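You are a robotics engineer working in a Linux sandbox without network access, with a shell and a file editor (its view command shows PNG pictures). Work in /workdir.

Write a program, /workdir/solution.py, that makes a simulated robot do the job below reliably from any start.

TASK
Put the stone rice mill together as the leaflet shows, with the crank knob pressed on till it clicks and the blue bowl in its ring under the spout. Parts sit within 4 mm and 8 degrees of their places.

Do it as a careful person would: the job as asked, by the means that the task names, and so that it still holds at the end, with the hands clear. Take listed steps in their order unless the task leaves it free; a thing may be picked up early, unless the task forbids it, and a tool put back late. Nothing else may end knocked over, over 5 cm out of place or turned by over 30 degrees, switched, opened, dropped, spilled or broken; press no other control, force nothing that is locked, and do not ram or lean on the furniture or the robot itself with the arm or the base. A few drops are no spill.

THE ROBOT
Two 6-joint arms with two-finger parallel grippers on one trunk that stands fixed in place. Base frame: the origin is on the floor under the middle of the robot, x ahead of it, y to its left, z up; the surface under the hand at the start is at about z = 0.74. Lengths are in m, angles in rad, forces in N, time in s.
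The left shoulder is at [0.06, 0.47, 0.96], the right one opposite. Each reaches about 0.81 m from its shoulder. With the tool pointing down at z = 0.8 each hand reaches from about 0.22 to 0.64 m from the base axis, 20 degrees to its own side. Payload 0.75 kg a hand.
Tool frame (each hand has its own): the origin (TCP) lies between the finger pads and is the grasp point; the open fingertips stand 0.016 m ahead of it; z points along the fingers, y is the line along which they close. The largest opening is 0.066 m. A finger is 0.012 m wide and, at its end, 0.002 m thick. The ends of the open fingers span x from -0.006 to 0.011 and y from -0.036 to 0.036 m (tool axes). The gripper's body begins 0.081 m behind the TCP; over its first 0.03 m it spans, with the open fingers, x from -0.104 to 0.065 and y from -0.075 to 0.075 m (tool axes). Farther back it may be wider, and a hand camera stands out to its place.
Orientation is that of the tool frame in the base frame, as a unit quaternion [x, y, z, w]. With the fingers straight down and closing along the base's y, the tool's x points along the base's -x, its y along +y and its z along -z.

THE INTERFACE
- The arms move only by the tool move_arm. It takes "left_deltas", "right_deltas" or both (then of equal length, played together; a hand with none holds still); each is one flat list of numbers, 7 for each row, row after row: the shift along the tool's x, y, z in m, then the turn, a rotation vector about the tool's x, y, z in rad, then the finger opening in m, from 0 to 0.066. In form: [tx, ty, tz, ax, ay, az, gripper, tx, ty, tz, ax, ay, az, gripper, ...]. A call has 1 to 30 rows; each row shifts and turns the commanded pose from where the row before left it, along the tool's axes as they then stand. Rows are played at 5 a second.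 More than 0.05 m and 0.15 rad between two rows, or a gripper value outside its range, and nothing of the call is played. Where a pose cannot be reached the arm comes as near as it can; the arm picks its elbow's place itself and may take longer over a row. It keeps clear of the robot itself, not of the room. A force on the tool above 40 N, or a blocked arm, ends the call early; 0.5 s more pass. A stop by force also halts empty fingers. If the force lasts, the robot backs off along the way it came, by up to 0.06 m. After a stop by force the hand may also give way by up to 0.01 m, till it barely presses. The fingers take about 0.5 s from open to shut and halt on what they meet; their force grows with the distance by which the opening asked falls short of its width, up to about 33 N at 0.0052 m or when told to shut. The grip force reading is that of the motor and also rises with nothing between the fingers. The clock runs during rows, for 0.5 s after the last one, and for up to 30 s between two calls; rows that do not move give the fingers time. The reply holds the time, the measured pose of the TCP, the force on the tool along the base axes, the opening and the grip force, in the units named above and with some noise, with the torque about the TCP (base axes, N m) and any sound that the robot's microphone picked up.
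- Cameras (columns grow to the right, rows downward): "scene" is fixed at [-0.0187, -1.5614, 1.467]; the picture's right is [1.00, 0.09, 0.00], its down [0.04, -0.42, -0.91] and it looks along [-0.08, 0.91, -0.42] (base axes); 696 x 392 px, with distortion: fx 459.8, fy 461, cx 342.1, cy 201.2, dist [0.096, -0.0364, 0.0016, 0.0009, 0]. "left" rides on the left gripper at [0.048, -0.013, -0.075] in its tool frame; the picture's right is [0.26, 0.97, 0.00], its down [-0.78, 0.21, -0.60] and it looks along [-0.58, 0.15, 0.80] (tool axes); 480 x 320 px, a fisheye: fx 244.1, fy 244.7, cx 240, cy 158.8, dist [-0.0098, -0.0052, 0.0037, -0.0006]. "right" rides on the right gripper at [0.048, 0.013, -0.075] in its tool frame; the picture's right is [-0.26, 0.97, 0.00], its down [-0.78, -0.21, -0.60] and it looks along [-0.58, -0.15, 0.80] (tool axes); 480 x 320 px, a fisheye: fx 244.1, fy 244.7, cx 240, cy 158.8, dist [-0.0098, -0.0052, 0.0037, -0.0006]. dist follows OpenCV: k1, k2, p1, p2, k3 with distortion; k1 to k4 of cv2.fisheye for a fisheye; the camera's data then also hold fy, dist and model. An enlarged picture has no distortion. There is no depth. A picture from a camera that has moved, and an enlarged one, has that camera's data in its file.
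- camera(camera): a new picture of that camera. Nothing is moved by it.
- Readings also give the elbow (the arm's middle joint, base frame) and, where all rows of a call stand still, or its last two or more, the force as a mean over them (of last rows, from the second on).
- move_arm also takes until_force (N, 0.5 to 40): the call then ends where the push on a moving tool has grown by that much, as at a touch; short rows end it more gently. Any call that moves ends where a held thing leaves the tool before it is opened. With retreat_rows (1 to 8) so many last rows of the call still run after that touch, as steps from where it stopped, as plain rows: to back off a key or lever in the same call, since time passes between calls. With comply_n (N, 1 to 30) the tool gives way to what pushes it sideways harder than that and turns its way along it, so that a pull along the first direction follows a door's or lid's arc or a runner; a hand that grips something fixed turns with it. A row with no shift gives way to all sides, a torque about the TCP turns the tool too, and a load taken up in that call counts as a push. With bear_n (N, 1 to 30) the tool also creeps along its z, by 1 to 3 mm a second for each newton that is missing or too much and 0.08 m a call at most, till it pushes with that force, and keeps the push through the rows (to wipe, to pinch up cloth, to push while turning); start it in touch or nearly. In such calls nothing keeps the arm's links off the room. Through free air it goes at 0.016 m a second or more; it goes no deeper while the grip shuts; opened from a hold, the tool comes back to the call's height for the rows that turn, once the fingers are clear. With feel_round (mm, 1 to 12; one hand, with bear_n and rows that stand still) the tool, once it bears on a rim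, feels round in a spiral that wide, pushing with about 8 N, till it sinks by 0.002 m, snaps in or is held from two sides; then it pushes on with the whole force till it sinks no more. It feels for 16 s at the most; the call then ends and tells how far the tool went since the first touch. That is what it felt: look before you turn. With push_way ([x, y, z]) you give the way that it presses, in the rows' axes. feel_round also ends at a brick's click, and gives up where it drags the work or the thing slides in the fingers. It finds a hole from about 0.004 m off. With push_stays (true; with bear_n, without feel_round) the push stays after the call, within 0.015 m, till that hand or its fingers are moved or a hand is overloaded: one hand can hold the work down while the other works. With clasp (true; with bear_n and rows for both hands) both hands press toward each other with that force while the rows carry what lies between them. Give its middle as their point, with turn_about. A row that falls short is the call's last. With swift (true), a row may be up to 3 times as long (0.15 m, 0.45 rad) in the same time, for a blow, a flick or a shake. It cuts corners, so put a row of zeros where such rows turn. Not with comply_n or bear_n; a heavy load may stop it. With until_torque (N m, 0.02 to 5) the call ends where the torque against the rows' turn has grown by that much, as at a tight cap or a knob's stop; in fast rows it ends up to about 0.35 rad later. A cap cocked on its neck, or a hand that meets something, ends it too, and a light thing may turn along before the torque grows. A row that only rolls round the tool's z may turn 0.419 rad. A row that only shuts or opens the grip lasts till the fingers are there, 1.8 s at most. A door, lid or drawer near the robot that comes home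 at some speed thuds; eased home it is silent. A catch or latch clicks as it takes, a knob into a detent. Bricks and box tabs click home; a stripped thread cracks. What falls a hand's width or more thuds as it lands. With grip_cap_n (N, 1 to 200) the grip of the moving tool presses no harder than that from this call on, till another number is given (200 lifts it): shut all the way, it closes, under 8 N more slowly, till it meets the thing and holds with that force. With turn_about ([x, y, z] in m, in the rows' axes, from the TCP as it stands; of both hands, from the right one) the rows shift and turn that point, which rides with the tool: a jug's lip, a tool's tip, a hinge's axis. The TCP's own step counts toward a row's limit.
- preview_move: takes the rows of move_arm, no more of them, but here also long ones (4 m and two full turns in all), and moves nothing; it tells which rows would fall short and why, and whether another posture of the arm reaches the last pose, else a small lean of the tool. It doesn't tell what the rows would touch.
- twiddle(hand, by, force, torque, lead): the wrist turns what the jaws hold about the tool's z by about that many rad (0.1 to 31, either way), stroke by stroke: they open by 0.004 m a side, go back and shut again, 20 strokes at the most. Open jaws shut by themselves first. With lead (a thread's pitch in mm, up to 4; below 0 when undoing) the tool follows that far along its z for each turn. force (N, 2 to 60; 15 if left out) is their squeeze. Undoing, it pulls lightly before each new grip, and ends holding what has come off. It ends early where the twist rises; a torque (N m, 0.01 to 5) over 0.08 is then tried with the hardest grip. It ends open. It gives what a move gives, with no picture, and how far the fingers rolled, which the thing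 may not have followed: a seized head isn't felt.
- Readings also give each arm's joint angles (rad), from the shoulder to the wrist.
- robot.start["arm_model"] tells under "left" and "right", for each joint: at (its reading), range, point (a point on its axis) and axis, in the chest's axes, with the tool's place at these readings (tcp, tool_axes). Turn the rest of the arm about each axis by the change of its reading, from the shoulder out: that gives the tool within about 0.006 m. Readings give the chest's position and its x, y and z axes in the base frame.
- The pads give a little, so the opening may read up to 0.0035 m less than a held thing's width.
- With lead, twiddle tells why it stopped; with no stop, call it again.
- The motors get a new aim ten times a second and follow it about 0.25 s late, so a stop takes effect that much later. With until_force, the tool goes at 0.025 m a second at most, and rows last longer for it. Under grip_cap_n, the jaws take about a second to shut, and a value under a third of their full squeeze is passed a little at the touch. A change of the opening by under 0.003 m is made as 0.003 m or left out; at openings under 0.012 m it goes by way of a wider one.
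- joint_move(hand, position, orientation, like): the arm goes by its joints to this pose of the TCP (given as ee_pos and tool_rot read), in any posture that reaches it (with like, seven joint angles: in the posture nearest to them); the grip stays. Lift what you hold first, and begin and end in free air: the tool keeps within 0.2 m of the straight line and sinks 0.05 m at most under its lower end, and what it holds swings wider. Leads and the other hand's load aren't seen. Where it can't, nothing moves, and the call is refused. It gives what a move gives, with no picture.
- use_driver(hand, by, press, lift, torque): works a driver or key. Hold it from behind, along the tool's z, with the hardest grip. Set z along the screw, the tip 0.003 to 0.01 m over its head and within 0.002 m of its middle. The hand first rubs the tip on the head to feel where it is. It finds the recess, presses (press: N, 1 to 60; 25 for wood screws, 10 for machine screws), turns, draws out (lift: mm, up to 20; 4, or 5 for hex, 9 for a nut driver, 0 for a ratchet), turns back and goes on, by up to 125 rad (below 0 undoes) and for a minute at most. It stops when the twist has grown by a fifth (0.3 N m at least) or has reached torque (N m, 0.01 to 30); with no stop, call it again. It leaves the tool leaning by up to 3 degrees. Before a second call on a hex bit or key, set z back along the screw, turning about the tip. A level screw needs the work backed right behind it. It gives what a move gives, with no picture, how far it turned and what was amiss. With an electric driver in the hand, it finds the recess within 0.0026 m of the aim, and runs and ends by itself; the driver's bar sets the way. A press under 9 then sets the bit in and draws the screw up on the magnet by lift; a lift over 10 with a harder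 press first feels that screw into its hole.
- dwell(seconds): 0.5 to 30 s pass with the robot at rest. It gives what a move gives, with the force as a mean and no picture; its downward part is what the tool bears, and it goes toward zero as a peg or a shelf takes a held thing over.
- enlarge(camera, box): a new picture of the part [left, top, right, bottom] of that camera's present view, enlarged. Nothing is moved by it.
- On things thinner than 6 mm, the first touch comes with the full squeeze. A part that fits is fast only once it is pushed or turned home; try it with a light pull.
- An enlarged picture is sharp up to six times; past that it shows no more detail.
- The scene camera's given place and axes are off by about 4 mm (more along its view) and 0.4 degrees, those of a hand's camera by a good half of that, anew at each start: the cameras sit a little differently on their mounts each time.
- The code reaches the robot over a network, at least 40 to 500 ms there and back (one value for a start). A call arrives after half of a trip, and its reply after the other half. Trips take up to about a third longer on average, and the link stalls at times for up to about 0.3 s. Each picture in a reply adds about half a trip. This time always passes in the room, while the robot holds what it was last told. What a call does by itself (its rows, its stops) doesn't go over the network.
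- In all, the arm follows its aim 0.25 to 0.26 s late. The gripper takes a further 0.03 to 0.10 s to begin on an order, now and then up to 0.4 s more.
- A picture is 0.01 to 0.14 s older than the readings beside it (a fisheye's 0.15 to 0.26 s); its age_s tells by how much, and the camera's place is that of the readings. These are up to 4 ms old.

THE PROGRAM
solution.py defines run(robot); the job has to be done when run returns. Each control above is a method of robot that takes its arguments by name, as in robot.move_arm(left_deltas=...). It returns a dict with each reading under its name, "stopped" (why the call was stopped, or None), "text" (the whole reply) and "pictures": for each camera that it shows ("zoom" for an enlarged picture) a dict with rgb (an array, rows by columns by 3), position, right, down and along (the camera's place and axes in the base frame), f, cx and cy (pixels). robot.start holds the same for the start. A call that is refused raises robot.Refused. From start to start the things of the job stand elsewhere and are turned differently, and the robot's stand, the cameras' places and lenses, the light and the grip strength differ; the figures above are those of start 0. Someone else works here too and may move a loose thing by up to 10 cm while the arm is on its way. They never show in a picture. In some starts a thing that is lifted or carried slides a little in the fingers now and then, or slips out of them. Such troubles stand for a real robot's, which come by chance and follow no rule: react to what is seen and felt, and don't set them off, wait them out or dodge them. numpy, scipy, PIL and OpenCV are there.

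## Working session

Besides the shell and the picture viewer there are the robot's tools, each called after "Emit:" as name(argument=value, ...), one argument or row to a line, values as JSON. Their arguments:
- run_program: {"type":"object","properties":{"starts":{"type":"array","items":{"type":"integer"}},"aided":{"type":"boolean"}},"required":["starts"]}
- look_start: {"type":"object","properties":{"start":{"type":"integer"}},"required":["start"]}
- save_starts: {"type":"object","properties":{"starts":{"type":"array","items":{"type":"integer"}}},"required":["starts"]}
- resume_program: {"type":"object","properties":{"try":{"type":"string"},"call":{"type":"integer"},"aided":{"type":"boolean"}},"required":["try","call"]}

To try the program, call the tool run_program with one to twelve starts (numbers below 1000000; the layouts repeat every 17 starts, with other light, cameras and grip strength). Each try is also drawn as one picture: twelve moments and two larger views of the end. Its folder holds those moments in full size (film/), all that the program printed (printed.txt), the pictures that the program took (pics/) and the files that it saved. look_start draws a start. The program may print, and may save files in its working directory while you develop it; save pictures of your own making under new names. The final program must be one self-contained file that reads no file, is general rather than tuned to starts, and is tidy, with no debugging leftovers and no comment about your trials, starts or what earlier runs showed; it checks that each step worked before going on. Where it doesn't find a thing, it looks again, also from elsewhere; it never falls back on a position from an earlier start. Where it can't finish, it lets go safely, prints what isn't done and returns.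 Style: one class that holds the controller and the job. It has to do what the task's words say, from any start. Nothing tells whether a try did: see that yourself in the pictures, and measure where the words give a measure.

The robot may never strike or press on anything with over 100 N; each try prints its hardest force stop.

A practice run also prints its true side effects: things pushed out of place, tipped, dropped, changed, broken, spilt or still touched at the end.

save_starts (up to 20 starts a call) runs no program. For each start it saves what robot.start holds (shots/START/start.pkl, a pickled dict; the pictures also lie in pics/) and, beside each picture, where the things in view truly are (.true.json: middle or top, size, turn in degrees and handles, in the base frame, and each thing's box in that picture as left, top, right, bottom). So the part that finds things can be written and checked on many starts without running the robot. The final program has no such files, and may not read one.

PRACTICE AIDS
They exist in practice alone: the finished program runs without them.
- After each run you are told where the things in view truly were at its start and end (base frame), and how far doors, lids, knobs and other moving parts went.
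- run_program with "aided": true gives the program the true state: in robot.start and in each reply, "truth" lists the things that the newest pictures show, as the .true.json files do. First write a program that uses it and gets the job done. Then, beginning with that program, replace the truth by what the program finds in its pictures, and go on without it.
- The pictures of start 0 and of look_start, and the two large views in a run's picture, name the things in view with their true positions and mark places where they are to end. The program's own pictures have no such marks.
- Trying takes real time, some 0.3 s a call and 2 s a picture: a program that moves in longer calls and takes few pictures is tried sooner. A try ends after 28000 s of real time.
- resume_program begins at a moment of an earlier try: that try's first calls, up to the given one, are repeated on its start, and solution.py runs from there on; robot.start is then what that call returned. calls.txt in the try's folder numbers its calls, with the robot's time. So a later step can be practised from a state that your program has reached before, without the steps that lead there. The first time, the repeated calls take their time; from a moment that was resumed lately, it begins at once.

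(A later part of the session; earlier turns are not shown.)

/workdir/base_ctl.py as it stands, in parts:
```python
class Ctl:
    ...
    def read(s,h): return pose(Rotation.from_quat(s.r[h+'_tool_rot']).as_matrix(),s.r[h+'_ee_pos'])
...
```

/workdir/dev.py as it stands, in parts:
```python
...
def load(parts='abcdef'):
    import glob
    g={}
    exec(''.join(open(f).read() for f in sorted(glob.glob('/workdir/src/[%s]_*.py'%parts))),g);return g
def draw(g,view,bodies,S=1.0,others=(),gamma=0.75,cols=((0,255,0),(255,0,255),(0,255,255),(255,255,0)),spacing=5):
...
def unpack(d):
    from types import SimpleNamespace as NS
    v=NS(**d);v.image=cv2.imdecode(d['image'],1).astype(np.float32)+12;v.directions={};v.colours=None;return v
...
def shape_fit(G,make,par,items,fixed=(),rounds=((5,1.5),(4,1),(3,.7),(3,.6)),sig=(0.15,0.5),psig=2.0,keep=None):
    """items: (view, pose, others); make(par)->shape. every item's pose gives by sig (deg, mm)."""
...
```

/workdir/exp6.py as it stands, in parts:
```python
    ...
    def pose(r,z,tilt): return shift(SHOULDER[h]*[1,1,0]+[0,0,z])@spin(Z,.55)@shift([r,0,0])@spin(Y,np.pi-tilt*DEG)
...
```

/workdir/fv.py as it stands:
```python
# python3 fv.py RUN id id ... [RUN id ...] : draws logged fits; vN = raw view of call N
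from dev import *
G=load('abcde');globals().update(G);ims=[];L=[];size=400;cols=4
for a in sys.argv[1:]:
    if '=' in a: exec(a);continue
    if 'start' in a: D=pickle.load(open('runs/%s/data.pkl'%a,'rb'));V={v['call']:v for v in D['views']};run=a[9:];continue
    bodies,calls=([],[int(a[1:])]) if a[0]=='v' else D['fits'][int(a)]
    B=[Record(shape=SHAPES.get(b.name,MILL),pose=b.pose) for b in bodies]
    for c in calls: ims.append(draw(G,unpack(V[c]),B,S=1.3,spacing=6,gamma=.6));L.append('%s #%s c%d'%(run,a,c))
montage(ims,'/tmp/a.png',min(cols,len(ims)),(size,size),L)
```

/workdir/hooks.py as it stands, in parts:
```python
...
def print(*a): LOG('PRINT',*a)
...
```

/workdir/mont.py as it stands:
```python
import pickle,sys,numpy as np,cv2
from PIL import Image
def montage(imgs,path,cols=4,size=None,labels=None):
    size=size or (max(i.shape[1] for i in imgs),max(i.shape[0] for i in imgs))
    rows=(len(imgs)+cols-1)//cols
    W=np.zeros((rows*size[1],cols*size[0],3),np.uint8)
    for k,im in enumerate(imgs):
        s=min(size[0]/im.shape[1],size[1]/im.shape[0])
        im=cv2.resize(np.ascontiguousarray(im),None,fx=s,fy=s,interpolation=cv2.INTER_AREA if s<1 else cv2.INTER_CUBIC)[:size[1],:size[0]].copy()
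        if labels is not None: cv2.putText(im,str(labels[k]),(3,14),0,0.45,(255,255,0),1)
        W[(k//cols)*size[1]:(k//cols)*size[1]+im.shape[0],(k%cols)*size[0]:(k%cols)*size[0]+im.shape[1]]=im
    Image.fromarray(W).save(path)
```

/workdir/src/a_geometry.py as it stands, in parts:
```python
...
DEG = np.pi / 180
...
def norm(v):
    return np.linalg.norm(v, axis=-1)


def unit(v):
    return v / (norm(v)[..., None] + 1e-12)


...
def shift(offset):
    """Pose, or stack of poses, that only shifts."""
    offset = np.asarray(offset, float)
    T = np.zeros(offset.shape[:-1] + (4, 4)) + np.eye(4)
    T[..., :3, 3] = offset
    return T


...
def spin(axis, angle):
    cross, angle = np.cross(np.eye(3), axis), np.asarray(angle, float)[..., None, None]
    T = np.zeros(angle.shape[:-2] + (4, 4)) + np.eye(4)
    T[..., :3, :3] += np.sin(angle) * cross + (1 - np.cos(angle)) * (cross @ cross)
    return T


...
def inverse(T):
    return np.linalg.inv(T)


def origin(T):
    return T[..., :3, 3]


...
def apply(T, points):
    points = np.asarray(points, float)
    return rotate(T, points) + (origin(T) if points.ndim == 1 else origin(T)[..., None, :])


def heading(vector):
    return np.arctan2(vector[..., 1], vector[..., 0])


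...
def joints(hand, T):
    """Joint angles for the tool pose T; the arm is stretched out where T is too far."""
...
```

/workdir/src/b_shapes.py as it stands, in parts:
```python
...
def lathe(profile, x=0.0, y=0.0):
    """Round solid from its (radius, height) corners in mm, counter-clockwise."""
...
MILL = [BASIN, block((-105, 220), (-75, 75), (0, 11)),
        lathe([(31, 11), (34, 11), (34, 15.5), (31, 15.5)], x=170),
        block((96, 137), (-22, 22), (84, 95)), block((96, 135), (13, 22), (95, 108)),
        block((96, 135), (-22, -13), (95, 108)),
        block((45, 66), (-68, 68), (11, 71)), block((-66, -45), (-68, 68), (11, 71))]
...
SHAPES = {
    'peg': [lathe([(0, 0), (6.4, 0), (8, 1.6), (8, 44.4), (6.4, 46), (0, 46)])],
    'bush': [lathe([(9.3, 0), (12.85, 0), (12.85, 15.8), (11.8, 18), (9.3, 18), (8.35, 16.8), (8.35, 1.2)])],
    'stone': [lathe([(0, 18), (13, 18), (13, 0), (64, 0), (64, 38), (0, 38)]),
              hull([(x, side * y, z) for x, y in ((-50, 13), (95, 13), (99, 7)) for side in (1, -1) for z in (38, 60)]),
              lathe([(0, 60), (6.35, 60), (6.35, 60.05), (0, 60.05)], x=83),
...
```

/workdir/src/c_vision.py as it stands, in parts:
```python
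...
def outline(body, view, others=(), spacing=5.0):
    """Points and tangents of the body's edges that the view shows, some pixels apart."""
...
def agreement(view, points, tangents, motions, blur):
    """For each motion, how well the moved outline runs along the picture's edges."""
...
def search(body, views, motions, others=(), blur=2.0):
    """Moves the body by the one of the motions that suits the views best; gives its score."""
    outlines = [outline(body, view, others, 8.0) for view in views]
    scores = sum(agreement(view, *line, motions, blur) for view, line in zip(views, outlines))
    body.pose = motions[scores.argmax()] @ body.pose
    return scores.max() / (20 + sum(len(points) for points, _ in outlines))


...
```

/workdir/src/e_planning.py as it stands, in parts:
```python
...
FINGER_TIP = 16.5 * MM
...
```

```bash
cd /workdir; export OMP_NUM_THREADS=1; python3 fv.py 028_start3 42 43 44 45 46 47 48 51; python3 - <<'E'
from dev import *
G=load('abcde');globals().update(G)
D=pickle.load(open('runs/028_start3/data.pkl','rb'))
for fid,calls in ((42,(331,338,346)),(43,(359,365,372)),(47,(388,390,393,399))):
    st=D['fits'][fid][0][0].pose
    for s in D['steps']:
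        if s['call'] in calls:
            T=inverse(st)@s['tool'];print(fid,s['call'],s['hand'],'tip',(apply(T,[0.002,0,FINGER_TIP])*1e3).round(1),'z',T[:3,2].round(2),'y',T[:3,1].round(2),'q',joints(s['hand'],s['tool']).round(2))
E
```

```text
42 331 right tip [-35.5  29.6  45.5] z [ 0.38 -0.19 -0.91] y [0.45 0.89 0.  ] q [ 0.86  0.71  1.   -0.27  1.07  0.66]
42 338 right tip [-45.2  18.6  42.9] z [ 0.42 -0.09 -0.9 ] y [0.21 0.98 0.  ] q [ 0.81  0.62  1.16 -0.14  0.93  0.33]
42 346 right tip [-45.9  12.3  43.5] z [ 0.42 -0.03 -0.91] y [0.09 1.   0.  ] q [ 0.77  0.61  1.18 -0.05  0.92  0.13]
43 359 right tip [-36.   31.4  46.8] z [ 0.37 -0.19 -0.91] y [ 0.46  0.89 -0.  ] q [ 0.87  0.73  0.97 -0.27  1.1   0.69]
43 365 right tip [-45.2  19.3  44.7] z [ 0.41 -0.12 -0.9 ] y [0.29 0.96 0.  ] q [ 0.82  0.64  1.13 -0.19  0.96  0.46]
43 372 right tip [-47.4 -13.2  47. ] z [ 0.38  0.18 -0.91] y [-0.42  0.91  0.  ] q [ 0.64  0.66  1.09  0.26  1.02 -0.63]
47 388 left tip [78.3 39.3 42.8] z [-0.31 -0.28 -0.91] y [ 0.67 -0.75  0.01] q [-0.88  0.67  1.08  0.22  1.01 -0.53]
47 390 left tip [87.  21.  25.5] z [-0.32 -0.26 -0.91] y [ 0.62 -0.78  0.01] q [-0.84  0.67  1.13  0.18  0.94 -0.42]
47 393 left tip [85.3 -4.4 47.1] z [-0.42 -0.15 -0.9 ] y [ 0.33 -0.94  0.  ] q [-0.74  0.66  1.09 -0.05  0.93  0.11]
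47 399 left tip [ 84.6 -10.7  51.9] z [-0.41 -0.06 -0.91] y [ 0.15 -0.99 -0.  ] q [-0.69  0.71  0.99 -0.16  1.04  0.37]
```

View /tmp/a.png

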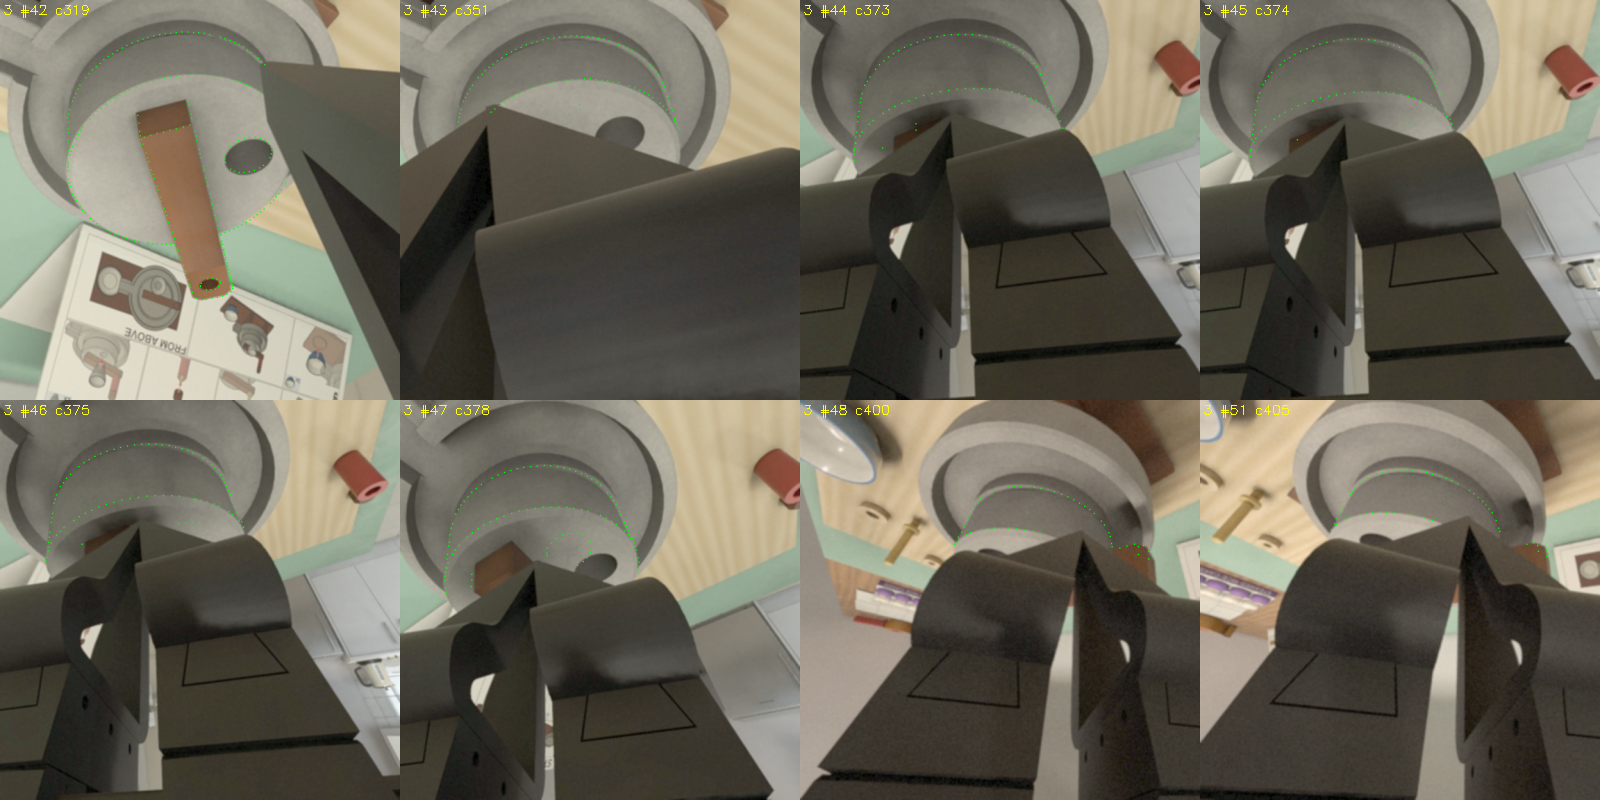

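```bash
cd /workdir; export OMP_NUM_THREADS=1; python3 - <<'E'
from dev import *
import re
G=load('abcde');globals().update(G)
for run in ('028_start0','028_start8','028_start12'):
    D=pickle.load(open('runs/%s/data.pkl'%run,'rb'));L=open('runs/%s/log.txt'%run).read().split('\n')
    for i,l in enumerate(L):
        if l.startswith(' push_bar') and int(l.split()[1][1:])<400:
            c=int(l.split()[1][1:]);fid=int(re.search(r'stone#(\d+)',L[i-1]).group(1));st=D['fits'][fid][0][0].pose
            j=next(k for k in range(i,len(L)) if 'approached' in L[k]);c0=int(L[j].split()[1][1:]);j2=next(k for k in range(i,len(L)) if 'pushed by' in L[k] or 'PRINT' in L[k])
            c1=max(int(x.split()[0][1:]) for x in L[j:j2] if x.startswith('    s'))
            print(run,l,[x.split()[3] for x in L[j:j2] if 'stone#' in x])
            out=[]
            for s in D['steps']:
                if c0<=s['call']<=c1:
                    T=inverse(st)@s['tool'];p=apply(T,[0.002,0,FINGER_TIP]);w=unit(np.cross(Z,origin(s['tool'])-origin(st)))
                    out.append('%.0f/%.0f/%.0f:%.0f,%.0f'%(heading(p)/DEG,norm(p[:2])*1e3,p[2]*1e3,(origin(s['aim'])-origin(s['tool']))@w*1e3,np.array(s['force'])@w))
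            print('   ',' '.join(out))
E
```

```text
028_start0  push_bar c231 -34.3 ['-7.2', '-0.8', '1.0']
    30/87/41:1,4 24/89/28:-0,9 17/86/33:1,6 15/87/37:-5,6 15/89/37:-13,9 13/89/37:-20,4 8/89/39:-22,5 2/88/42:-24,5 -5/87/45:-22,6 -11/87/48:-20,7 -17/87/53:-14,8 -19/86/55:-16,13 -21/84/54:-17,15 -22/84/54:-17,16 -23/84/54:-17,14 -23/84/54:-17,6 -23/84/54:-18,15 -24/84/54:-19,14 -24/84/53:-19,14
028_start8  push_bar c266 -65.0 ['-11.1', '-3.8', '-3.4']
    25/85/42:-2,2 21/88/40:-4,9 15/86/40:-5,5 10/84/41:-6,-4 4/84/41:-6,-5 -2/84/41:-6,-4 -7/85/41:-7,5 -12/87/43:-8,18 -18/87/44:-7,16 -24/88/45:-6,21 -30/88/46:-5,23 -36/89/46:-6,21 -41/90/45:-6,20 -44/89/45:-7,23 -45/88/45:-8,10 -46/86/44:-9,18 -47/85/44:-10,21 -48/84/44:-10,18 -49/82/44:-10,11 -52/82/44:-11,23 -54/81/45:-10,21 -56/82/45:-9,1
028_start8  push_bar c302 -1.7 ['-1.4', '-1.0', '-1.2']
    27/84/42:-2,-20 23/85/53:-4,15 18/82/55:-3,18 17/84/53:-3,18 16/83/52:-3,18 15/83/52:-3,10 14/84/52:-2,17 14/83/52:-2,17 13/83/52:-3,17
028_start12  push_bar c288 65.0 ['73.7', '70.3', '68.8']
    -25/85/42:2,-9 -21/84/40:5,-19 -16/86/37:4,8 -10/86/34:5,17 -5/86/35:5,18 1/87/37:5,10 6/87/38:5,16 11/88/39:6,19 16/88/41:7,20 20/88/41:11,2 25/88/43:13,-7 30/87/53:13,-15 35/90/61:16,-16 38/92/60:20,-15 43/88/53:21,-15 47/85/52:21,-16 48/83/52:22,-14 50/83/52:21,-15 51/82/52:22,-14 53/83/52:20,-13 55/83/52:19,-13Traceback (most recent call last):
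  File "<stdin>", line 10, in <module>
ValueError: max() iterable argument is empty
```

```bash
cd /workdir; export OMP_NUM_THREADS=1; cat dev.py | head -40; cat > t28.py <<'E'
from dev import *
G=load('abcde');globals().update(G)
run=sys.argv[1];D=pickle.load(open('runs/%s/data.pkl'%run,'rb'));V={v['call']:v for v in D['views']};ims=[];L=[]
for fid in map(int,sys.argv[2:]):
    (b,),calls=D['fits'][fid];v=unpack(V[calls[0]]);best=[]
    for yaw in range(-10,200,2):
        body=Record(shape=SHAPES['stone'],pose=shift(origin(b.pose))@spin(Z,yaw*DEG));p,t=outline(body,v,spacing=3)
        keep=apply(inverse(body.pose),p);keep=(abs(norm(keep[:,:2])-.064)>.001)
        best.append((agreement(v,p[keep],t[keep],np.eye(4)[None],2.0)[0] if keep.any() else 0,yaw))
    s,yaw=max(best);print(fid,'was %.1f'%(heading(b.pose[:3,0])/DEG),'best',yaw,'%.1f'%s)
    ims.append(draw(G,v,[Record(shape=SHAPES['stone'],pose=shift(origin(b.pose))@spin(Z,yaw*DEG))],S=1.3,spacing=6,gamma=.6));L.append('#%d %d'%(fid,yaw))
montage(ims,'/tmp/a.png',4,(400,400),L)
E
python3 t28.py 028_start3 42 43 44 47; python3 t28.py 028_start12 34 35 38 39
```

```text
import sys,pickle,numpy as np,cv2
sys.path.insert(0,'/workdir')
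from mont import montage
np.set_printoptions(precision=2,suppress=True,linewidth=170)
def load(parts='abcdef'):
    import glob
    g={}
    exec(''.join(open(f).read() for f in sorted(glob.glob('/workdir/src/[%s]_*.py'%parts))),g);return g
def draw(g,view,bodies,S=1.0,others=(),gamma=0.75,cols=((0,255,0),(255,0,255),(0,255,255),(255,255,0)),spacing=5):
    img=np.clip(255*(np.clip(view.image-12,0,255)/255.)**gamma,0,255).astype(np.uint8)
    img=cv2.resize(img,None,fx=S,fy=S,interpolation=cv2.INTER_CUBIC)
    for k,b in enumerate(bodies):
        P,_=g['outline'](b,view,[o for o in (*bodies,*others) if o is not b],spacing)
        for p in g['project'](view,P):
            x,y=int(round((p[0]+.5)*S-.5)),int(round((p[1]+.5)*S-.5))
            if 0<=x<img.shape[1]-1 and 0<=y<img.shape[0]-1: img[y:y+(2 if S>1.2 else 1),x:x+(2 if S>1.2 else 1)]=cols[k%len(cols)]
    return img
def unpack(d):
    from types import SimpleNamespace as NS
    v=NS(**d);v.image=cv2.imdecode(d['image'],1).astype(np.float32)+12;v.directions={};v.colours=None;return v
def datasets():
    import glob
    return {int(p.split('start')[1].split('/')[0]):p for p in sorted(glob.glob('/workdir/runs/00[89]_*/data.pkl'))}
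def truth(start):
    from truth_dev import TRUTH
    return {t['name']:t for t in TRUTH[start%17]}
def shape_fit(G,make,par,items,fixed=(),rounds=((5,1.5),(4,1),(3,.7),(3,.6)),sig=(0.15,0.5),psig=2.0,keep=None):
    """items: (view, pose, others); make(par)->shape. every item's pose gives by sig (deg, mm)."""
    from types import SimpleNamespace as NS
    par=dict(par);keys=[k for k in par if k not in fixed];n=len(keys);P0=[T for _,T,_ in items];xp=np.zeros((len(items),6));g=NS(**G)
    pr=np.diag(1/np.r_[[sig[0]*g.DEG]*3,[sig[1]*g.MM]*3]**2)
    def raw(p,v,T,step):
        pcs=[pc for s in make(p) for pc in g.solid_rim(s,g.apply(g.inverse(T),g.origin(v.pose)),step)];P,Tn,N=(g.rotate(T,np.concatenate(c)) for c in zip(*pcs));return P+g.origin(T),Tn,N
    for L,s in rounds:
        data=[]
        for (v,T0,oth),x in zip(items,xp):
            c=g.apply(T0,make(par)[0].middle);T=g.twist(x,c)@T0;step=5.013*g.pixel_size(v,c);P,Tn,N=raw(par,v,T,step);ok=g.in_picture(v,g.project(v,P));eye=g.origin(v.pose)
            for b in(NS(shape=make(par),pose=T),*oth,*v.blockers): Q=P+3e-4*N;ok&=g.hit(b,Q,eye-Q)>1
            if keep: ok&=keep(g.apply(g.inverse(T),P))
            if ok.sum()<3: data.append(None);continue
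42 was 43.3 best 42 208.1
43 was 42.3 best 74 11.2
44 was 93.1 best 168 4.2
47 was 113.1 best 74 22.2
34 was -45.0 best 134 104.3
35 was 16.3 best 16 50.9
38 was 19.5 best 20 61.2
39 was 12.3 best 10 43.0
```

View /tmp/a.png

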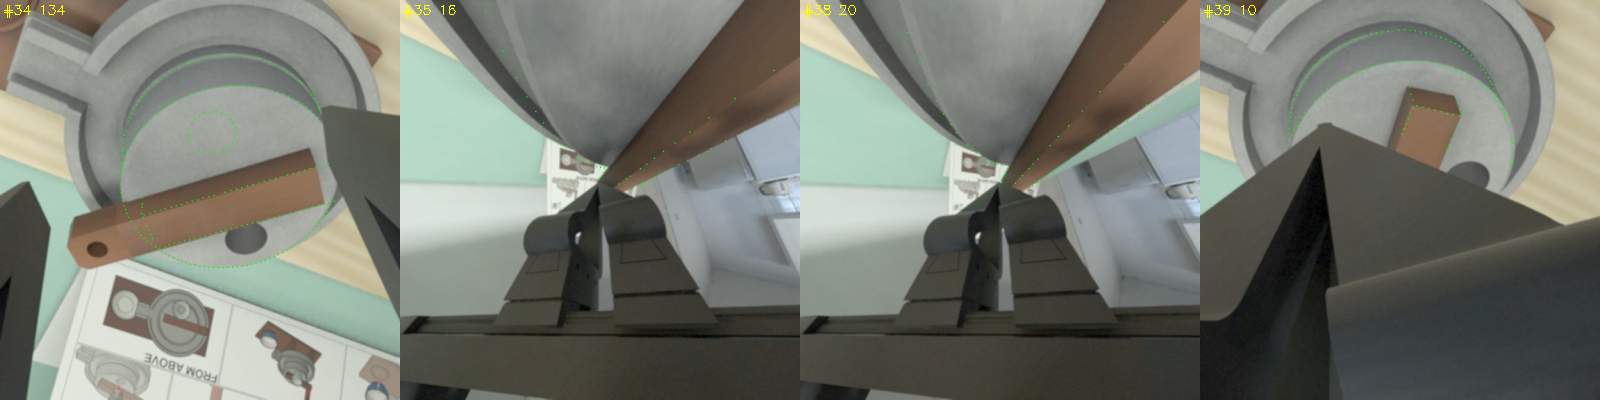

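```bash
cd /workdir; export OMP_NUM_THREADS=1; python3 t28.py 028_start3 42 43 44 47
```

```text
42 was 43.3 best 42 208.1
43 was 42.3 best 74 11.2
44 was 93.1 best 168 4.2
47 was 113.1 best 74 22.2
```

View /tmp/a.png

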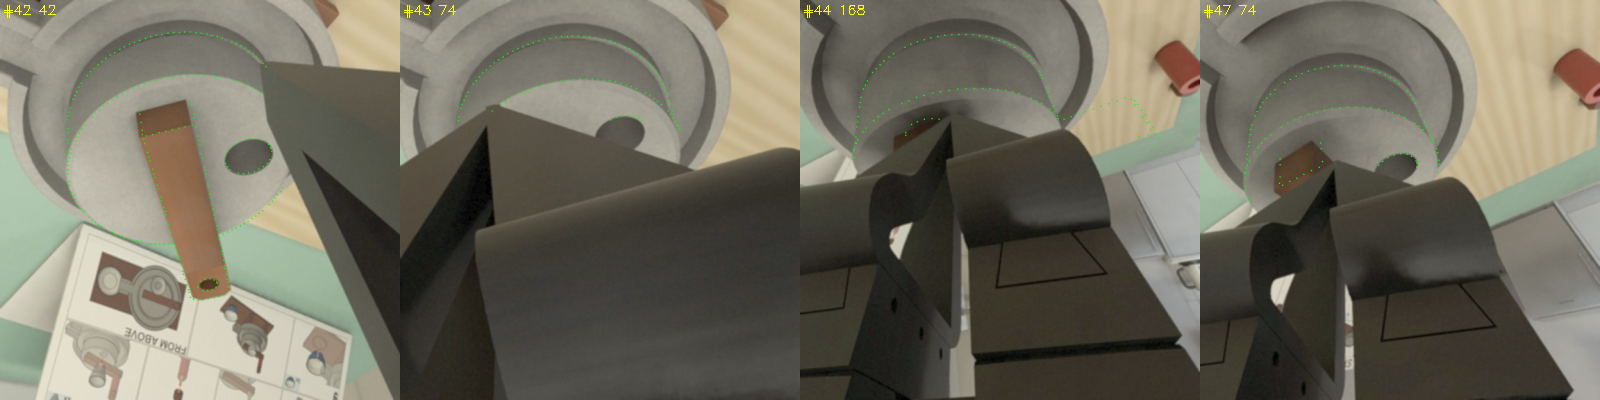

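```bash
cd /workdir; for s in 3 12 8; do echo == $s; grep -v '^    ' runs/028_start$s/log.txt | sed -n '/PLAN knob/,$p' | grep -v -e SNAP -e watch -e 'refresh' | head -$([ $s = 8 ] && echo 62 || echo 30) | sed 's/cpu.*//' | cut -c1-170; done
```

```text
== 3
PLAN knob left cost 3.7 35 seat t=1034 
  approached c785 [-0.3  0.6  0.3]
  fingers 786 0.0 -> 25.8  33N
 insert 787 35 [-0.69  0.61  0.97 -0.09  0.95  0.16]
  carried c788 [-2.  -2.3  5.5] [-0.68  0.65  0.78 -0.09  1.14  0.15]
  load#103 c791 knob 0.89 slid [-0.1 -0.5 -0.3] [-0.1  0.2  0. ] tilt 1.2 | tgt 0.82/61 [-0.3  0.8  1. ] rel [ 2.4  1.2 29.8] 
  approached c793 [-1.1 -0.4  7.1]
  load#104 c795 knob 0.89 slid [-0.9 -0.1  0.3] [-0.  -0.9  0. ] tilt 1.0 | tgt 0.76/62 [-0.3  0.9  1.1] rel [ 1.5 -0.7  5.2] 
  approached c800 [0.3 0.  0.6]
  pressed c805 to 1.2
  bear c806 -4 N z 1004.9 [539.1  57.8] [ 13.4 -10.7   8.5] False
  bear c807 -6 N z 1005.1 [538.5  58.2] [ 6.1 -4.   7.3] False
  bear c808 -8 N z 1005.2 [537.3  59. ] [ 0.6 -1.   9.5] False
  bear c809 -10 N z 1005.1 [537.3  59.2] [ 5.3 -2.8 15.5] False
  TEXT heard: snap
  bear c810 -12 N z 1003.8 [536.9  59.7] [-7.   6.1 12.2] True
  load#105 c813 knob 0.88 slid [-0.4 -0.  -0.5] [-0.  -2.4  0. ] tilt 2.2 | tgt 0.00/0 [0. 0. 0.] rel [-2.5  2.8 -5.7] 
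  RAISE sight_seat the knob and its seat could not be lined up
  load#106 c814 knob 0.90 slid [0.  0.2 0.1] [-0.1 -0.1  0.1] tilt 2.3 
PRINT Trying again: the knob and its seat could not be lined up.
 insert 815 35 [-0.69  0.61  0.97 -0.09  0.95  0.16]
  carried c816 [ 0.  -1.3  4.3] [-0.69  0.64  0.79 -0.08  1.13  0.15]
  load#107 c819 knob 0.88 slid [-0.1 -0.3 -0.1] [ 0.1  0.9 -0.1] tilt 1.4 | tgt 0.27/57 [ 0.1  0.4 -0.3] rel [ 0.1 -0.7 33. ] 
  RAISE sight_seat the knob and its seat could not be lined up
  load#108 c820 knob 0.89 slid [ 0.2  0.2 -0. ] [ 0.2  0.3 -0.1] tilt 1.1 
PRINT Trying again: the knob and its seat could not be lined up.
 insert 821 35 [-0.69  0.61  0.97 -0.09  0.95  0.16]
  carried c822 [-1.6  0.3 21.3] [-0.69  0.67  0.78 -0.08  1.14  0.14]
  load#109 c825 knob 0.87 slid [-0.4 -0.   0. ] [-0.  -0.5  0. ] tilt 0.3 | tgt 0.33/80 [-1.8 -0.5  0.5] rel [ 3.1 -0.7 15.4] 
  approached c827 [-1.  -0.3  1. ]
== 12
PLAN knob left cost 3.9 40 seat t=883 
  approached c710 [ 0.6 -0.7  0.5]
  fingers 711 0.0 -> 26.0  33N
 insert 712 40 [-0.72  0.62  1.   -0.06  0.83  0.09]
  carried c713 [1.4 0.2 7.1] [-0.72  0.64  0.83 -0.05  1.    0.08]
  load#84 c716 knob 0.90 slid [-0.1 -0.5 -0.2] [ 0.4  0.2 -0.3] tilt 1.7 | tgt 0.81/59 [-1.1  0.   1.3] rel [-0.6  0.  27.7] 
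  approached c718 [-0.9  0.1  1.4]
  load#85 c720 knob 0.90 slid [ 0.   0.  -0.2] [-0.   0.2  0. ] tilt 1.7 | tgt 0.83/59 [-1.1  0.2  1.3] rel [ 1.1 -0.1 11. ] 
  approached c723 [ 0.3 -0.2  0.2]
  pressed c729 to 1.1
  bear c730 -4 N z 1004.4 [542.2  34.9] [ 8.4 -6.7  7. ] False
  bear c731 -6 N z 1004.5 [541.8  35.5] [-1.6  1.7  6.2] False
  bear c732 -8 N z 1004.4 [541.7  35.7] [ 4.2 -4.4 12.9] False
  bear c733 -10 N z 1004.3 [541.4  35.7] [ 8.5 -8.1 18.6] False
  TEXT heard: snap
  bear c734 -12 N z 1003.5 [541.   35.7] [-7.   4.9 13.6] True
  load#86 c737 knob 0.88 slid [-0.3 -0.1 -0.1] [ 0.1 -1.6 -0.1] tilt 1.1 | tgt 0.00/0 [0. 0. 0.] rel [-1.4  0.6 -6.1] 
  RAISE sight_seat the knob and its seat could not be lined up
  load#87 c738 knob 0.90 slid [ 0.3  0.1 -0.2] [-0.   0.2  0. ] tilt 0.9 
PRINT Trying again: the knob and its seat could not be lined up.
 insert 739 40 [-0.72  0.62  1.   -0.06  0.83  0.09]
  carried c740 [-1.3 -1.5  6.9] [-0.72  0.64  0.83 -0.05  1.    0.08]
  load#88 c743 knob 0.90 slid [-0.4 -0.1  0.4] [-0.1 -0.2  0.1] tilt 0.3 | tgt 0.27/58 [-0.5  1.3  0.5] rel [ 1.4  0.1 28.4] 
  RAISE sight_seat the knob and its seat could not be lined up
  load#89 c744 knob 0.90 slid [ 0.4  0.2 -0.3] [ 0.1  0.2 -0.1] tilt 0.4 
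PRINT Trying again: the knob and its seat could not be lined up.
 insert 745 40 [-0.72  0.62  1.   -0.06  0.83  0.09]
  carried c746 [-2.4 -0.1 22.8] [-0.72  0.67  0.82 -0.05  1.    0.08]
  load#90 c749 knob 0.90 slid [-0.3 -0.1  0.2] [-0.1 -0.1  0.1] tilt 1.7 | tgt 0.30/57 [-0.5 -0.4  1.1] rel [ 1.7  1.  12. ] 
  approached c749 [-1.5 -0.9 -0. ]
== 8
PLAN knob left cost 4.5 45 seat t=544 
  approached c475 [-0.1  0.9  0.2]
  fingers 476 0.0 -> 26.1  24N
 insert 477 45 [-0.79  0.69  0.92 -0.01  0.75  0.02]
  carried c478 [1.5 0.3 6.7] [-0.79  0.71  0.74 -0.01  0.93  0.02]
  load#73 c481 knob 0.90 slid [-1.   0.3 -0.6] [ 0.6 -0.2 -0.6] tilt 1.5 | tgt 0.77/60 [0.8 1.6 0.6] rel [-1.3 -2.2 29.3] 
  approached c484 [-0.6  0.5  3. ]
  load#74 c486 knob 0.90 slid [-0.3 -0.   0. ] [0.  0.2 0. ] tilt 1.8 | tgt 0.79/60 [ 0.5  2.1 -0. ] rel [ 0.6 -1.2  9.8] 
  approached c489 [ 0.5  0.1 -0.7]
  pressed c494 to 2.2
  wiggle 2.0
  pressed c496 to 4.5
  wiggle 3.0
  pressed c498 to 8.5
  wiggle 4.0
  pressed c500 to 8.1
  load#75 c502 knob 0.90 slid [0.1 0.  0.3] [-0.1 -0.3  0.1] tilt 0.9 | tgt 0.44/13 [-0.5  2.  -0.1] rel [ 0.8  1.5 -0.1] 
  RAISE insert the knob did not go in
  load#76 c503 knob 0.90 slid [ 0.1  0.3 -0.2] [-0.   0.1  0. ] tilt 0.8 
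PRINT Trying again: the knob did not go in.
 insert 504 45 [-0.79  0.69  0.92 -0.01  0.75  0.02]
  carried c505 [-1.  -1.8  7.5] [-0.79  0.71  0.75 -0.    0.92  0.01]
  load#77 c508 knob 0.92 slid [ 0.1 -0.3 -0. ] [ 0.1 -0.1 -0.1] tilt 1.1 | tgt 0.81/59 [0.4 2.3 0.5] rel [ 1.4 -1.3 28.5] 
  approached c511 [0.6 0.7 7.9]
  load#78 c513 knob 0.66 slid [ 0.1 -0.1  0.3] [-0.1  0.3  0.1] tilt 2.1 | tgt 0.65/26 [0.3 2.3 0. ] rel [-0.7 -1.   2.9] 
  approached c515 [ 0.7  0.4 -0.6]
  pressed c517 to 8.0
  wiggle 2.0
  pressed c519 to 9.6
  wiggle 3.0
  pressed c521 to 10.8
  wiggle 4.0
  pressed c523 to 7.7
  wiggle 2.0
  pressed c525 to 7.7
  wiggle 3.0
  pressed c527 to 7.3
  wiggle 4.0
  pressed c529 to 7.2
  load#79 c531 knob 0.90 slid [-0.5  0.1  0. ] [-0.2 -1.8  0.2] tilt 1.9 | tgt 0.70/17 [-0.2  2.1  0.5] rel [-0.4  0.7 -1.1] 
  RAISE insert the knob did not go in
  load#80 c532 knob 0.90 slid [ 0.1  0.3 -0.2] [-0.2  0.1  0.2] tilt 1.9 
PRINT Trying again: the knob did not go in.
 insert 533 45 [-0.79  0.69  0.92 -0.01  0.75  0.02]
  carried c534 [ 1.  -1.8  7.5] [-0.79  0.7   0.75 -0.    0.92  0.01]
  load#81 c537 knob 0.90 slid [ 0.1 -0.3 -0. ] [ 0.1 -0.  -0.1] tilt 0.3 | tgt 0.77/60 [0.2 2.1 0.7] rel [-0.3 -0.9 28.5] 
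  approached c544 [ 0.4 -0.   2. ]
  load#82 c546 knob 0.90 slid [-0.1 -0.1  0.1] [ 0.1  0.1 -0.1] tilt 0.4 | tgt 0.76/66 [0.2 2.4 0.5] rel [-0.3 -0.4 10.7] 
  approached c550 [-0.2 -0.4  0.4]
  pressed c555 to 1.1
  bear c556 -4 N z 1003.6 [536.3  -8.6] [ 1.8 -1.1  7.9] False
  bear c557 -6 N z 1003.5 [536.1  -8.3] [ 10.8 -10.2  14.2] False
  bear c558 -8 N z 995.9 [535.5  -7.8] [ 1.5 -0.8 11.8] False
  bear c559 -10 N z 995.3 [534.9  -7.7] [ 8.8 -9.1 20.2] False
  load#83 c562 knob 0.90 slid [-6.3  0.2 -5.9] [-0.4 -0.9  0.4] tilt 0.4 | tgt 0.00/0 [0. 0. 0.] rel [-0.5  2.7 -5.9] 
  RAISE sight_seat the knob and its seat could not be lined up
  load#84 c563 knob 0.91 slid [-0.   0.2 -0.3] [-0.   0.1  0. ] tilt 0.3 
PRINT Trying again: the knob and its seat could not be lined up.
 set_down 564 45
  carried c565 [ 6.2 -2.6 -1.3] [-1.    0.71  1.57  0.54  1.48 -2.54]
  load#85 c568 knob 0.91 slid [-0.3  0.   0.6] [-0. -1.  0.] tilt 3.5 
  STOP stopped in row 1 (left hand): the force on the tool passed its limit at 40 N (the readings are from after the stop); the commanded pose is now the measured one
```

```bash
cd /workdir; export OMP_NUM_THREADS=1; sed -n '/PLAN grip/,/confirm/p' runs/028_start3/log.txt | sed -n '/load#/,$p' | tail -n +8 | grep -v '^    press' | sed 's/cpu.*//' | cut -c1-140; python3 fv.py 028_start0 41 42 028_start3 104 028_start8 78
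```

```text
    s727 err [-0.6 -0.1  2.5] [-0.2 -1.2  0.7] aim [-1.5 -0.2 26.1] F [24.  2.  2.]
  approached c727 [-0.5  0.3  2.5]
    s728 err [ -0.3  -0.2 -56.5] [-0.3 -1.2  0.8] aim [-1.  -0.2 26.6] F [23.  0.  2.]
    s729 err [  0.    0.  -52.3] [-0.3 -1.2  0.9] aim [-0.6  0.  26.8] F [23.  1.  2.]
    s730 err [ -1.3  -0.1 -52. ] [-0.2 -0.8  0.8] aim [-1.6 -0.  23.1] F [19.  1.  3.]
    s731 err [ -0.8   0.2 -48.6] [-0.2 -0.8  0.9] aim [-0.9  0.2 22.5] F [18.  1.  3.]
    s732 err [ -0.5   0.3 -45. ] [-0.2 -0.8  0.9] aim [-0.5  0.3 22.1] F [18.  1.  2.]
    s733 err [ -0.7   0.1 -41.6] [-0.3 -0.7  1.1] aim [-0.5  0.2 21.5] F [17.  0.  2.]
    s734 err [  0.3  -0.6 -36.7] [-0.3 -0.9  1.2] aim [ 0.5 -0.4 22.4] F [18.  1.  2.]
    s735 err [ -0.4  -0.5 -35.3] [-0.2 -0.6  1.1] aim [ 0.  -0.4 19.8] F [15.  2.  2.]
    s736 err [  0.8  -1.  -29.5] [-0.3 -0.9  0.9] aim [ 1.1 -0.8 21.6] F [18.  1.  2.]
    s737 err [  1.1  -1.  -25.9] [-0.3 -0.7  0.8] aim [ 1.7 -0.8 21.3] F [15.  2.  1.]
    s738 err [  0.8  -0.7 -23.3] [-0.2 -0.5  0.9] aim [ 1.7 -0.5 19.8] F [14.  1.  2.]
    s739 err [ -0.   -0.5 -23.1] [-0.2 -0.2  1.1] aim [ 1.1 -0.3 16.1] F [10.  0.  2.]
  pressed c739 to 23.1
  wiggle 2.0
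    s741 err [  0.2  -1.5 -20.4] [-0.1 -0.1  1. ] aim [ 1.5 -1.3 15.2] F [11.  1.  2.]
  pressed c741 to 20.4
  wiggle 2.0
    s743 err [ -0.   -1.3 -19.2] [-0.2  0.   1. ] aim [ 1.4 -1.1 13.1] F [8. 1. 3.]
  pressed c743 to 19.2
  wiggle 3.0
    s745 err [  0.7  -1.  -15.2] [-0.1  0.   1. ] aim [ 2.2 -0.9 14.3] F [8. 0. 2.]
    s746 err [  0.3  -1.1 -14.5] [-0.2  0.2  1. ] aim [ 2.  -0.9 12.5] F [6. 0. 3.]
  pressed c746 to 14.5
  wiggle 2.0
    s748 err [  0.8  -0.6 -12.5] [-0.2  0.2  1.2] aim [ 2.6 -0.4 12.4] F [ 3. -1.  3.]
  pressed c748 to 12.5
  wiggle 3.0
    s750 err [  0.9  -0.6 -11.2] [-0.1  0.3  1.2] aim [ 2.7 -0.5 11.7] F [1. 1. 3.]
  pressed c750 to 11.2
  wiggle 4.0
    s752 err [ 1.9  0.2 -3.8] [ 0.  -0.5  0.9] aim [ 3.3  0.3 17.1] F [-1. -1. -2.]
  pressed c752 to 3.8
  wiggle 2.0
    s754 err [ 1.8  0.2 -3.6] [-0.  -0.4  0.8] aim [ 3.3  0.3 15.3] F [-1. -1.  0.]
  pressed c754 to 3.6
  wiggle 3.0
    s756 err [ 0.7 -0.4 -3. ] [-0.  -0.1  0.7] aim [ 2.4 -0.4 13.9] F [ 7. -0.  4.]
    s757 err [ 1.1 -0.3 -1.2] [-0.  -0.   0.7] aim [ 3.  -0.2 13.7] F [9. 0. 2.]
    s758 err [1.2 0.1 0.5] [-0.1 -0.   0.8] aim [ 3.1  0.2 13.4] F [10.  0.  3.]
    s759 err [0.8 0.1 1. ] [0.1 0.1 0.9] aim [ 2.9  0.1 11.9] F [12.  1.  5.]
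  pressed c759 to -1.0
  load#97 c761 grip 0.87 slid [ 0.1  0.1 -0.1] [ 0. -0. -0.] tilt 0.4 | tgt 0.78/98 [-1.   1.3  1.1] rel [  0.    0.3 -64.6] 
  fingers 763 50.8 -> 50.9  0N
  confirm#98 grip 0.89/65 0.77 [ 0.5  1.8 -0.1]
```

View /tmp/a.png

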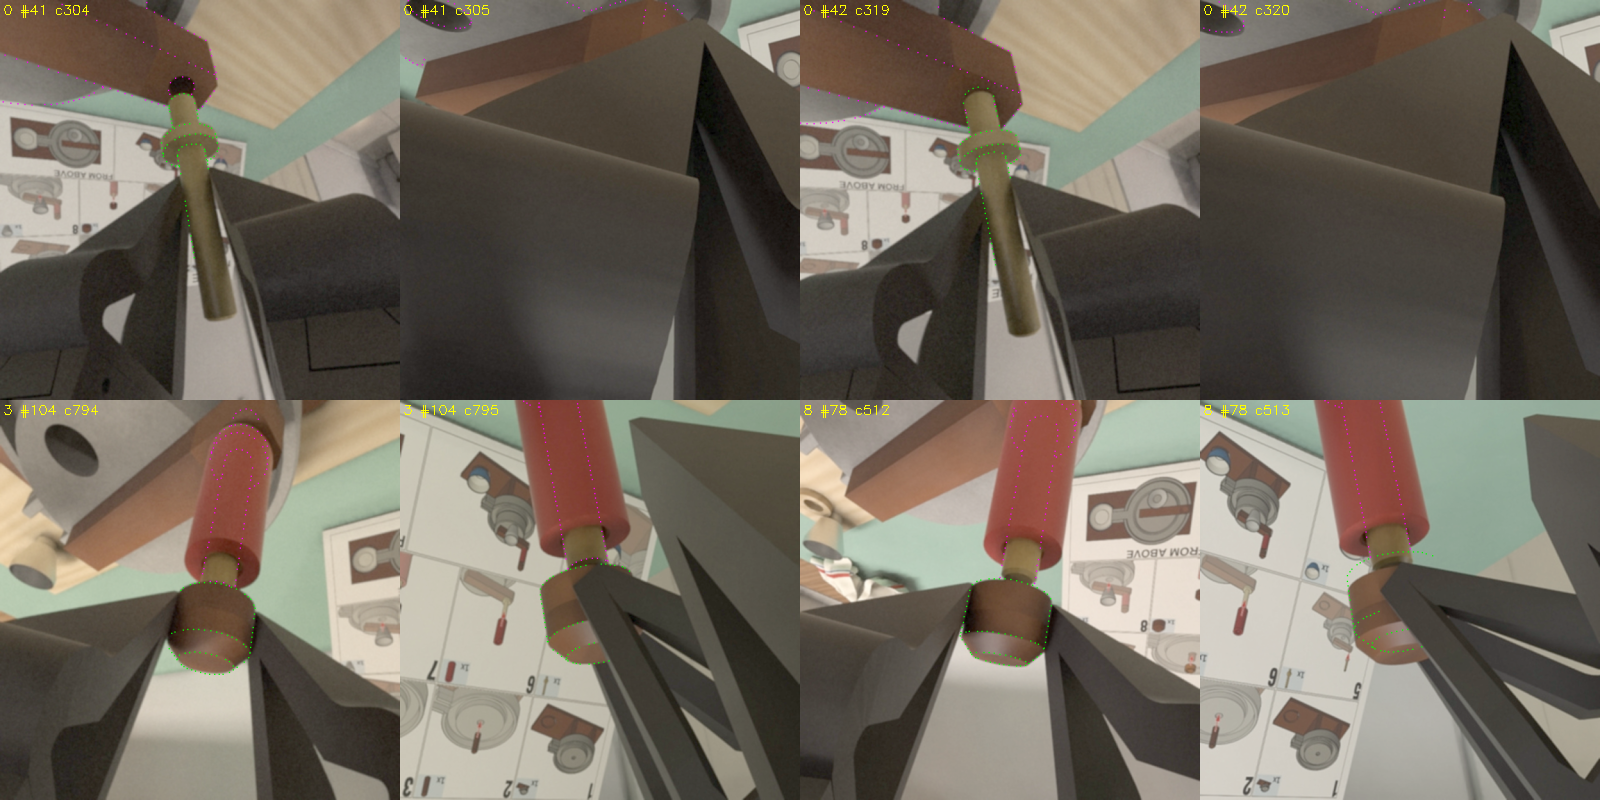

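```bash
cd /workdir; export OMP_NUM_THREADS=1; sed -n 40,70p dev.py; cat > t29.py <<'E'
from dev import *
G=load('abcde');globals().update(G)
items=[]
for run in ('028_start0','028_start3','028_start8','028_start12'):
    D=pickle.load(open('runs/%s/data.pkl'%run,'rb'));V={v['call']:v for v in D['views']};n=0
    for bodies,calls in D['fits']:
        if bodies[0].name=='pin' and bodies[0].match>.8 and n<9:
            for c in calls:
                v=unpack(V[c])
                if norm(origin(v.pose)-origin(bodies[0].pose))<.3:
                    oth=[Record(shape=SHAPES.get(b.name,MILL),pose=b.pose) for b in bodies[1:]]
                    items.append((v,bodies[0].pose,oth));n+=1
print(len(items))
make=lambda p:[lathe([(0,0),(p['r0'],0),(p['r1'],p['c']),(p['r1'],p['a']),(p['R'],p['a']),(p['R'],p['b']),(p['r2'],p['b']),(p['r2'],p['L']-p['d']),(p['r3'],p['L']),(0,p['L'])])]
for a,b,L in ((22,27,91),(20,25,90)):
    r=shape_fit(G,make,dict(r0=4.8,r1=6,c=1.2,a=a,b=b,R=11.9,r2=5.9,L=L,d=1,r3=5),items,sig=(1,1.5),rounds=((5,1.5),(4,1),(3,.7),(3,.6),(3,.6)))
    print(r[0] if isinstance(r,tuple) else r)
E
python3 t29.py
```

```text
            if ok.sum()<3: data.append(None);continue
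            uv=g.project(v,P[ok]);nr=g.unit(g.project(v,P[ok]+1e-4*Tn[ok])-uv)[:,::-1]*[1,-1];Js=np.zeros((ok.sum(),n))
            for j,k in enumerate(keys):
                for d in(1e-4,-1e-4):
                    P2=raw({**par,k:par[k]+d},v,T,step)[0]
                    if len(P2)==len(P): Js[:,j]=((g.project(v,P2[ok])-uv)*nr).sum(1)/d;break
            Js[abs(Js)>50]=0
            Jp=np.stack([((g.project(v,g.apply(g.twist(np.eye(6)[k]*1e-5,c),P[ok]))-uv)*nr).sum(1)/1e-5 for k in range(6)],1)
            data.append((Js,Jp,*g.nearby_edges(v,uv,nr,L)))
        xs=np.zeros(n);dp=0*xp
        for it in range(10):
            S=np.eye(n)/psig**2;gg=np.zeros(n);K=[];ws=[]
            for d,x,x0 in zip(data,dp,xp):
                if d is None: K.append(None);continue
                Js,Jp,off,st=d;l=np.minimum(st/.08,1)**2*np.exp(-.5*((off-(Js@xs+Jp@x)[:,None])/s)**2);t=l.sum(1)+1e-9;y=(l*off).sum(1)/t;w=t/(t+.08);ws.append(w.mean());w=w/(2*s)**2
                Hi=np.linalg.inv(Jp.T@(Jp*w[:,None])+pr);C=Js.T@(Jp*w[:,None]);gp=Jp.T@(w*y)-pr@x0;S+=Js.T@(Js*w[:,None])-C@Hi@C.T;gg+=Js.T@(w*y)-C@Hi@gp;K.append((Hi,C,gp))
            xs=np.linalg.solve(S,gg);dp=np.array([np.zeros(6) if k is None else k[0]@(k[2]-k[1].T@xs) for k in K])
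        for j,k in enumerate(keys): par[k]+=xs[j]
        xp=xp+dp
    print('fit',round(np.mean(ws),2),' '.join('%s=%.2f(%.2f)'%(k,par[k],s) for k,s in zip(keys,np.sqrt(np.diag(np.linalg.inv(S))))))
    return par,[g.twist(x,g.apply(T0,make(par)[0].middle))@T0 for x,T0 in zip(xp,P0)]
22
fit 0.84 r0=3.54(0.61) r1=6.01(0.05) c=2.03(0.42) a=21.97(0.38) b=26.98(0.37) R=11.97(0.04) r2=5.86(0.02) L=90.96(0.34) d=0.85(0.66) r3=5.99(0.06)
{'r0': np.float64(3.536157017316556), 'r1': np.float64(6.013974565037639), 'c': np.float64(2.032134497642695), 'a': np.float64(21.968030638364308), 'b': np.float64(26.977397960116605), 'R': np.float64(11.96674581069596), 'r2': np.float64(5.862991586154767), 'L': np.float64(90.95797058955543), 'd': np.float64(0.8475488848822843), 'r3': np.float64(5.993357400372939)}
fit 0.77 r0=4.21(0.54) r1=6.02(0.05) c=1.37(0.42) a=20.96(0.38) b=25.93(0.37) R=11.98(0.04) r2=5.85(0.02) L=90.57(0.35) d=0.52(0.87) r3=5.93(0.06)
{'r0': np.float64(4.2118932423661635), 'r1': np.float64(6.022059193889284), 'c': np.float64(1.373213209567774), 'a': np.float64(20.964879361655402), 'b': np.float64(25.932117018405503), 'R': np.float64(11.983347981224226), 'r2': np.float64(5.846131615842887), 'L': np.float64(90.56992545687552), 'd': np.float64(0.5174648023192687), 'r3': np.float64(5.929224073676481)}
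```

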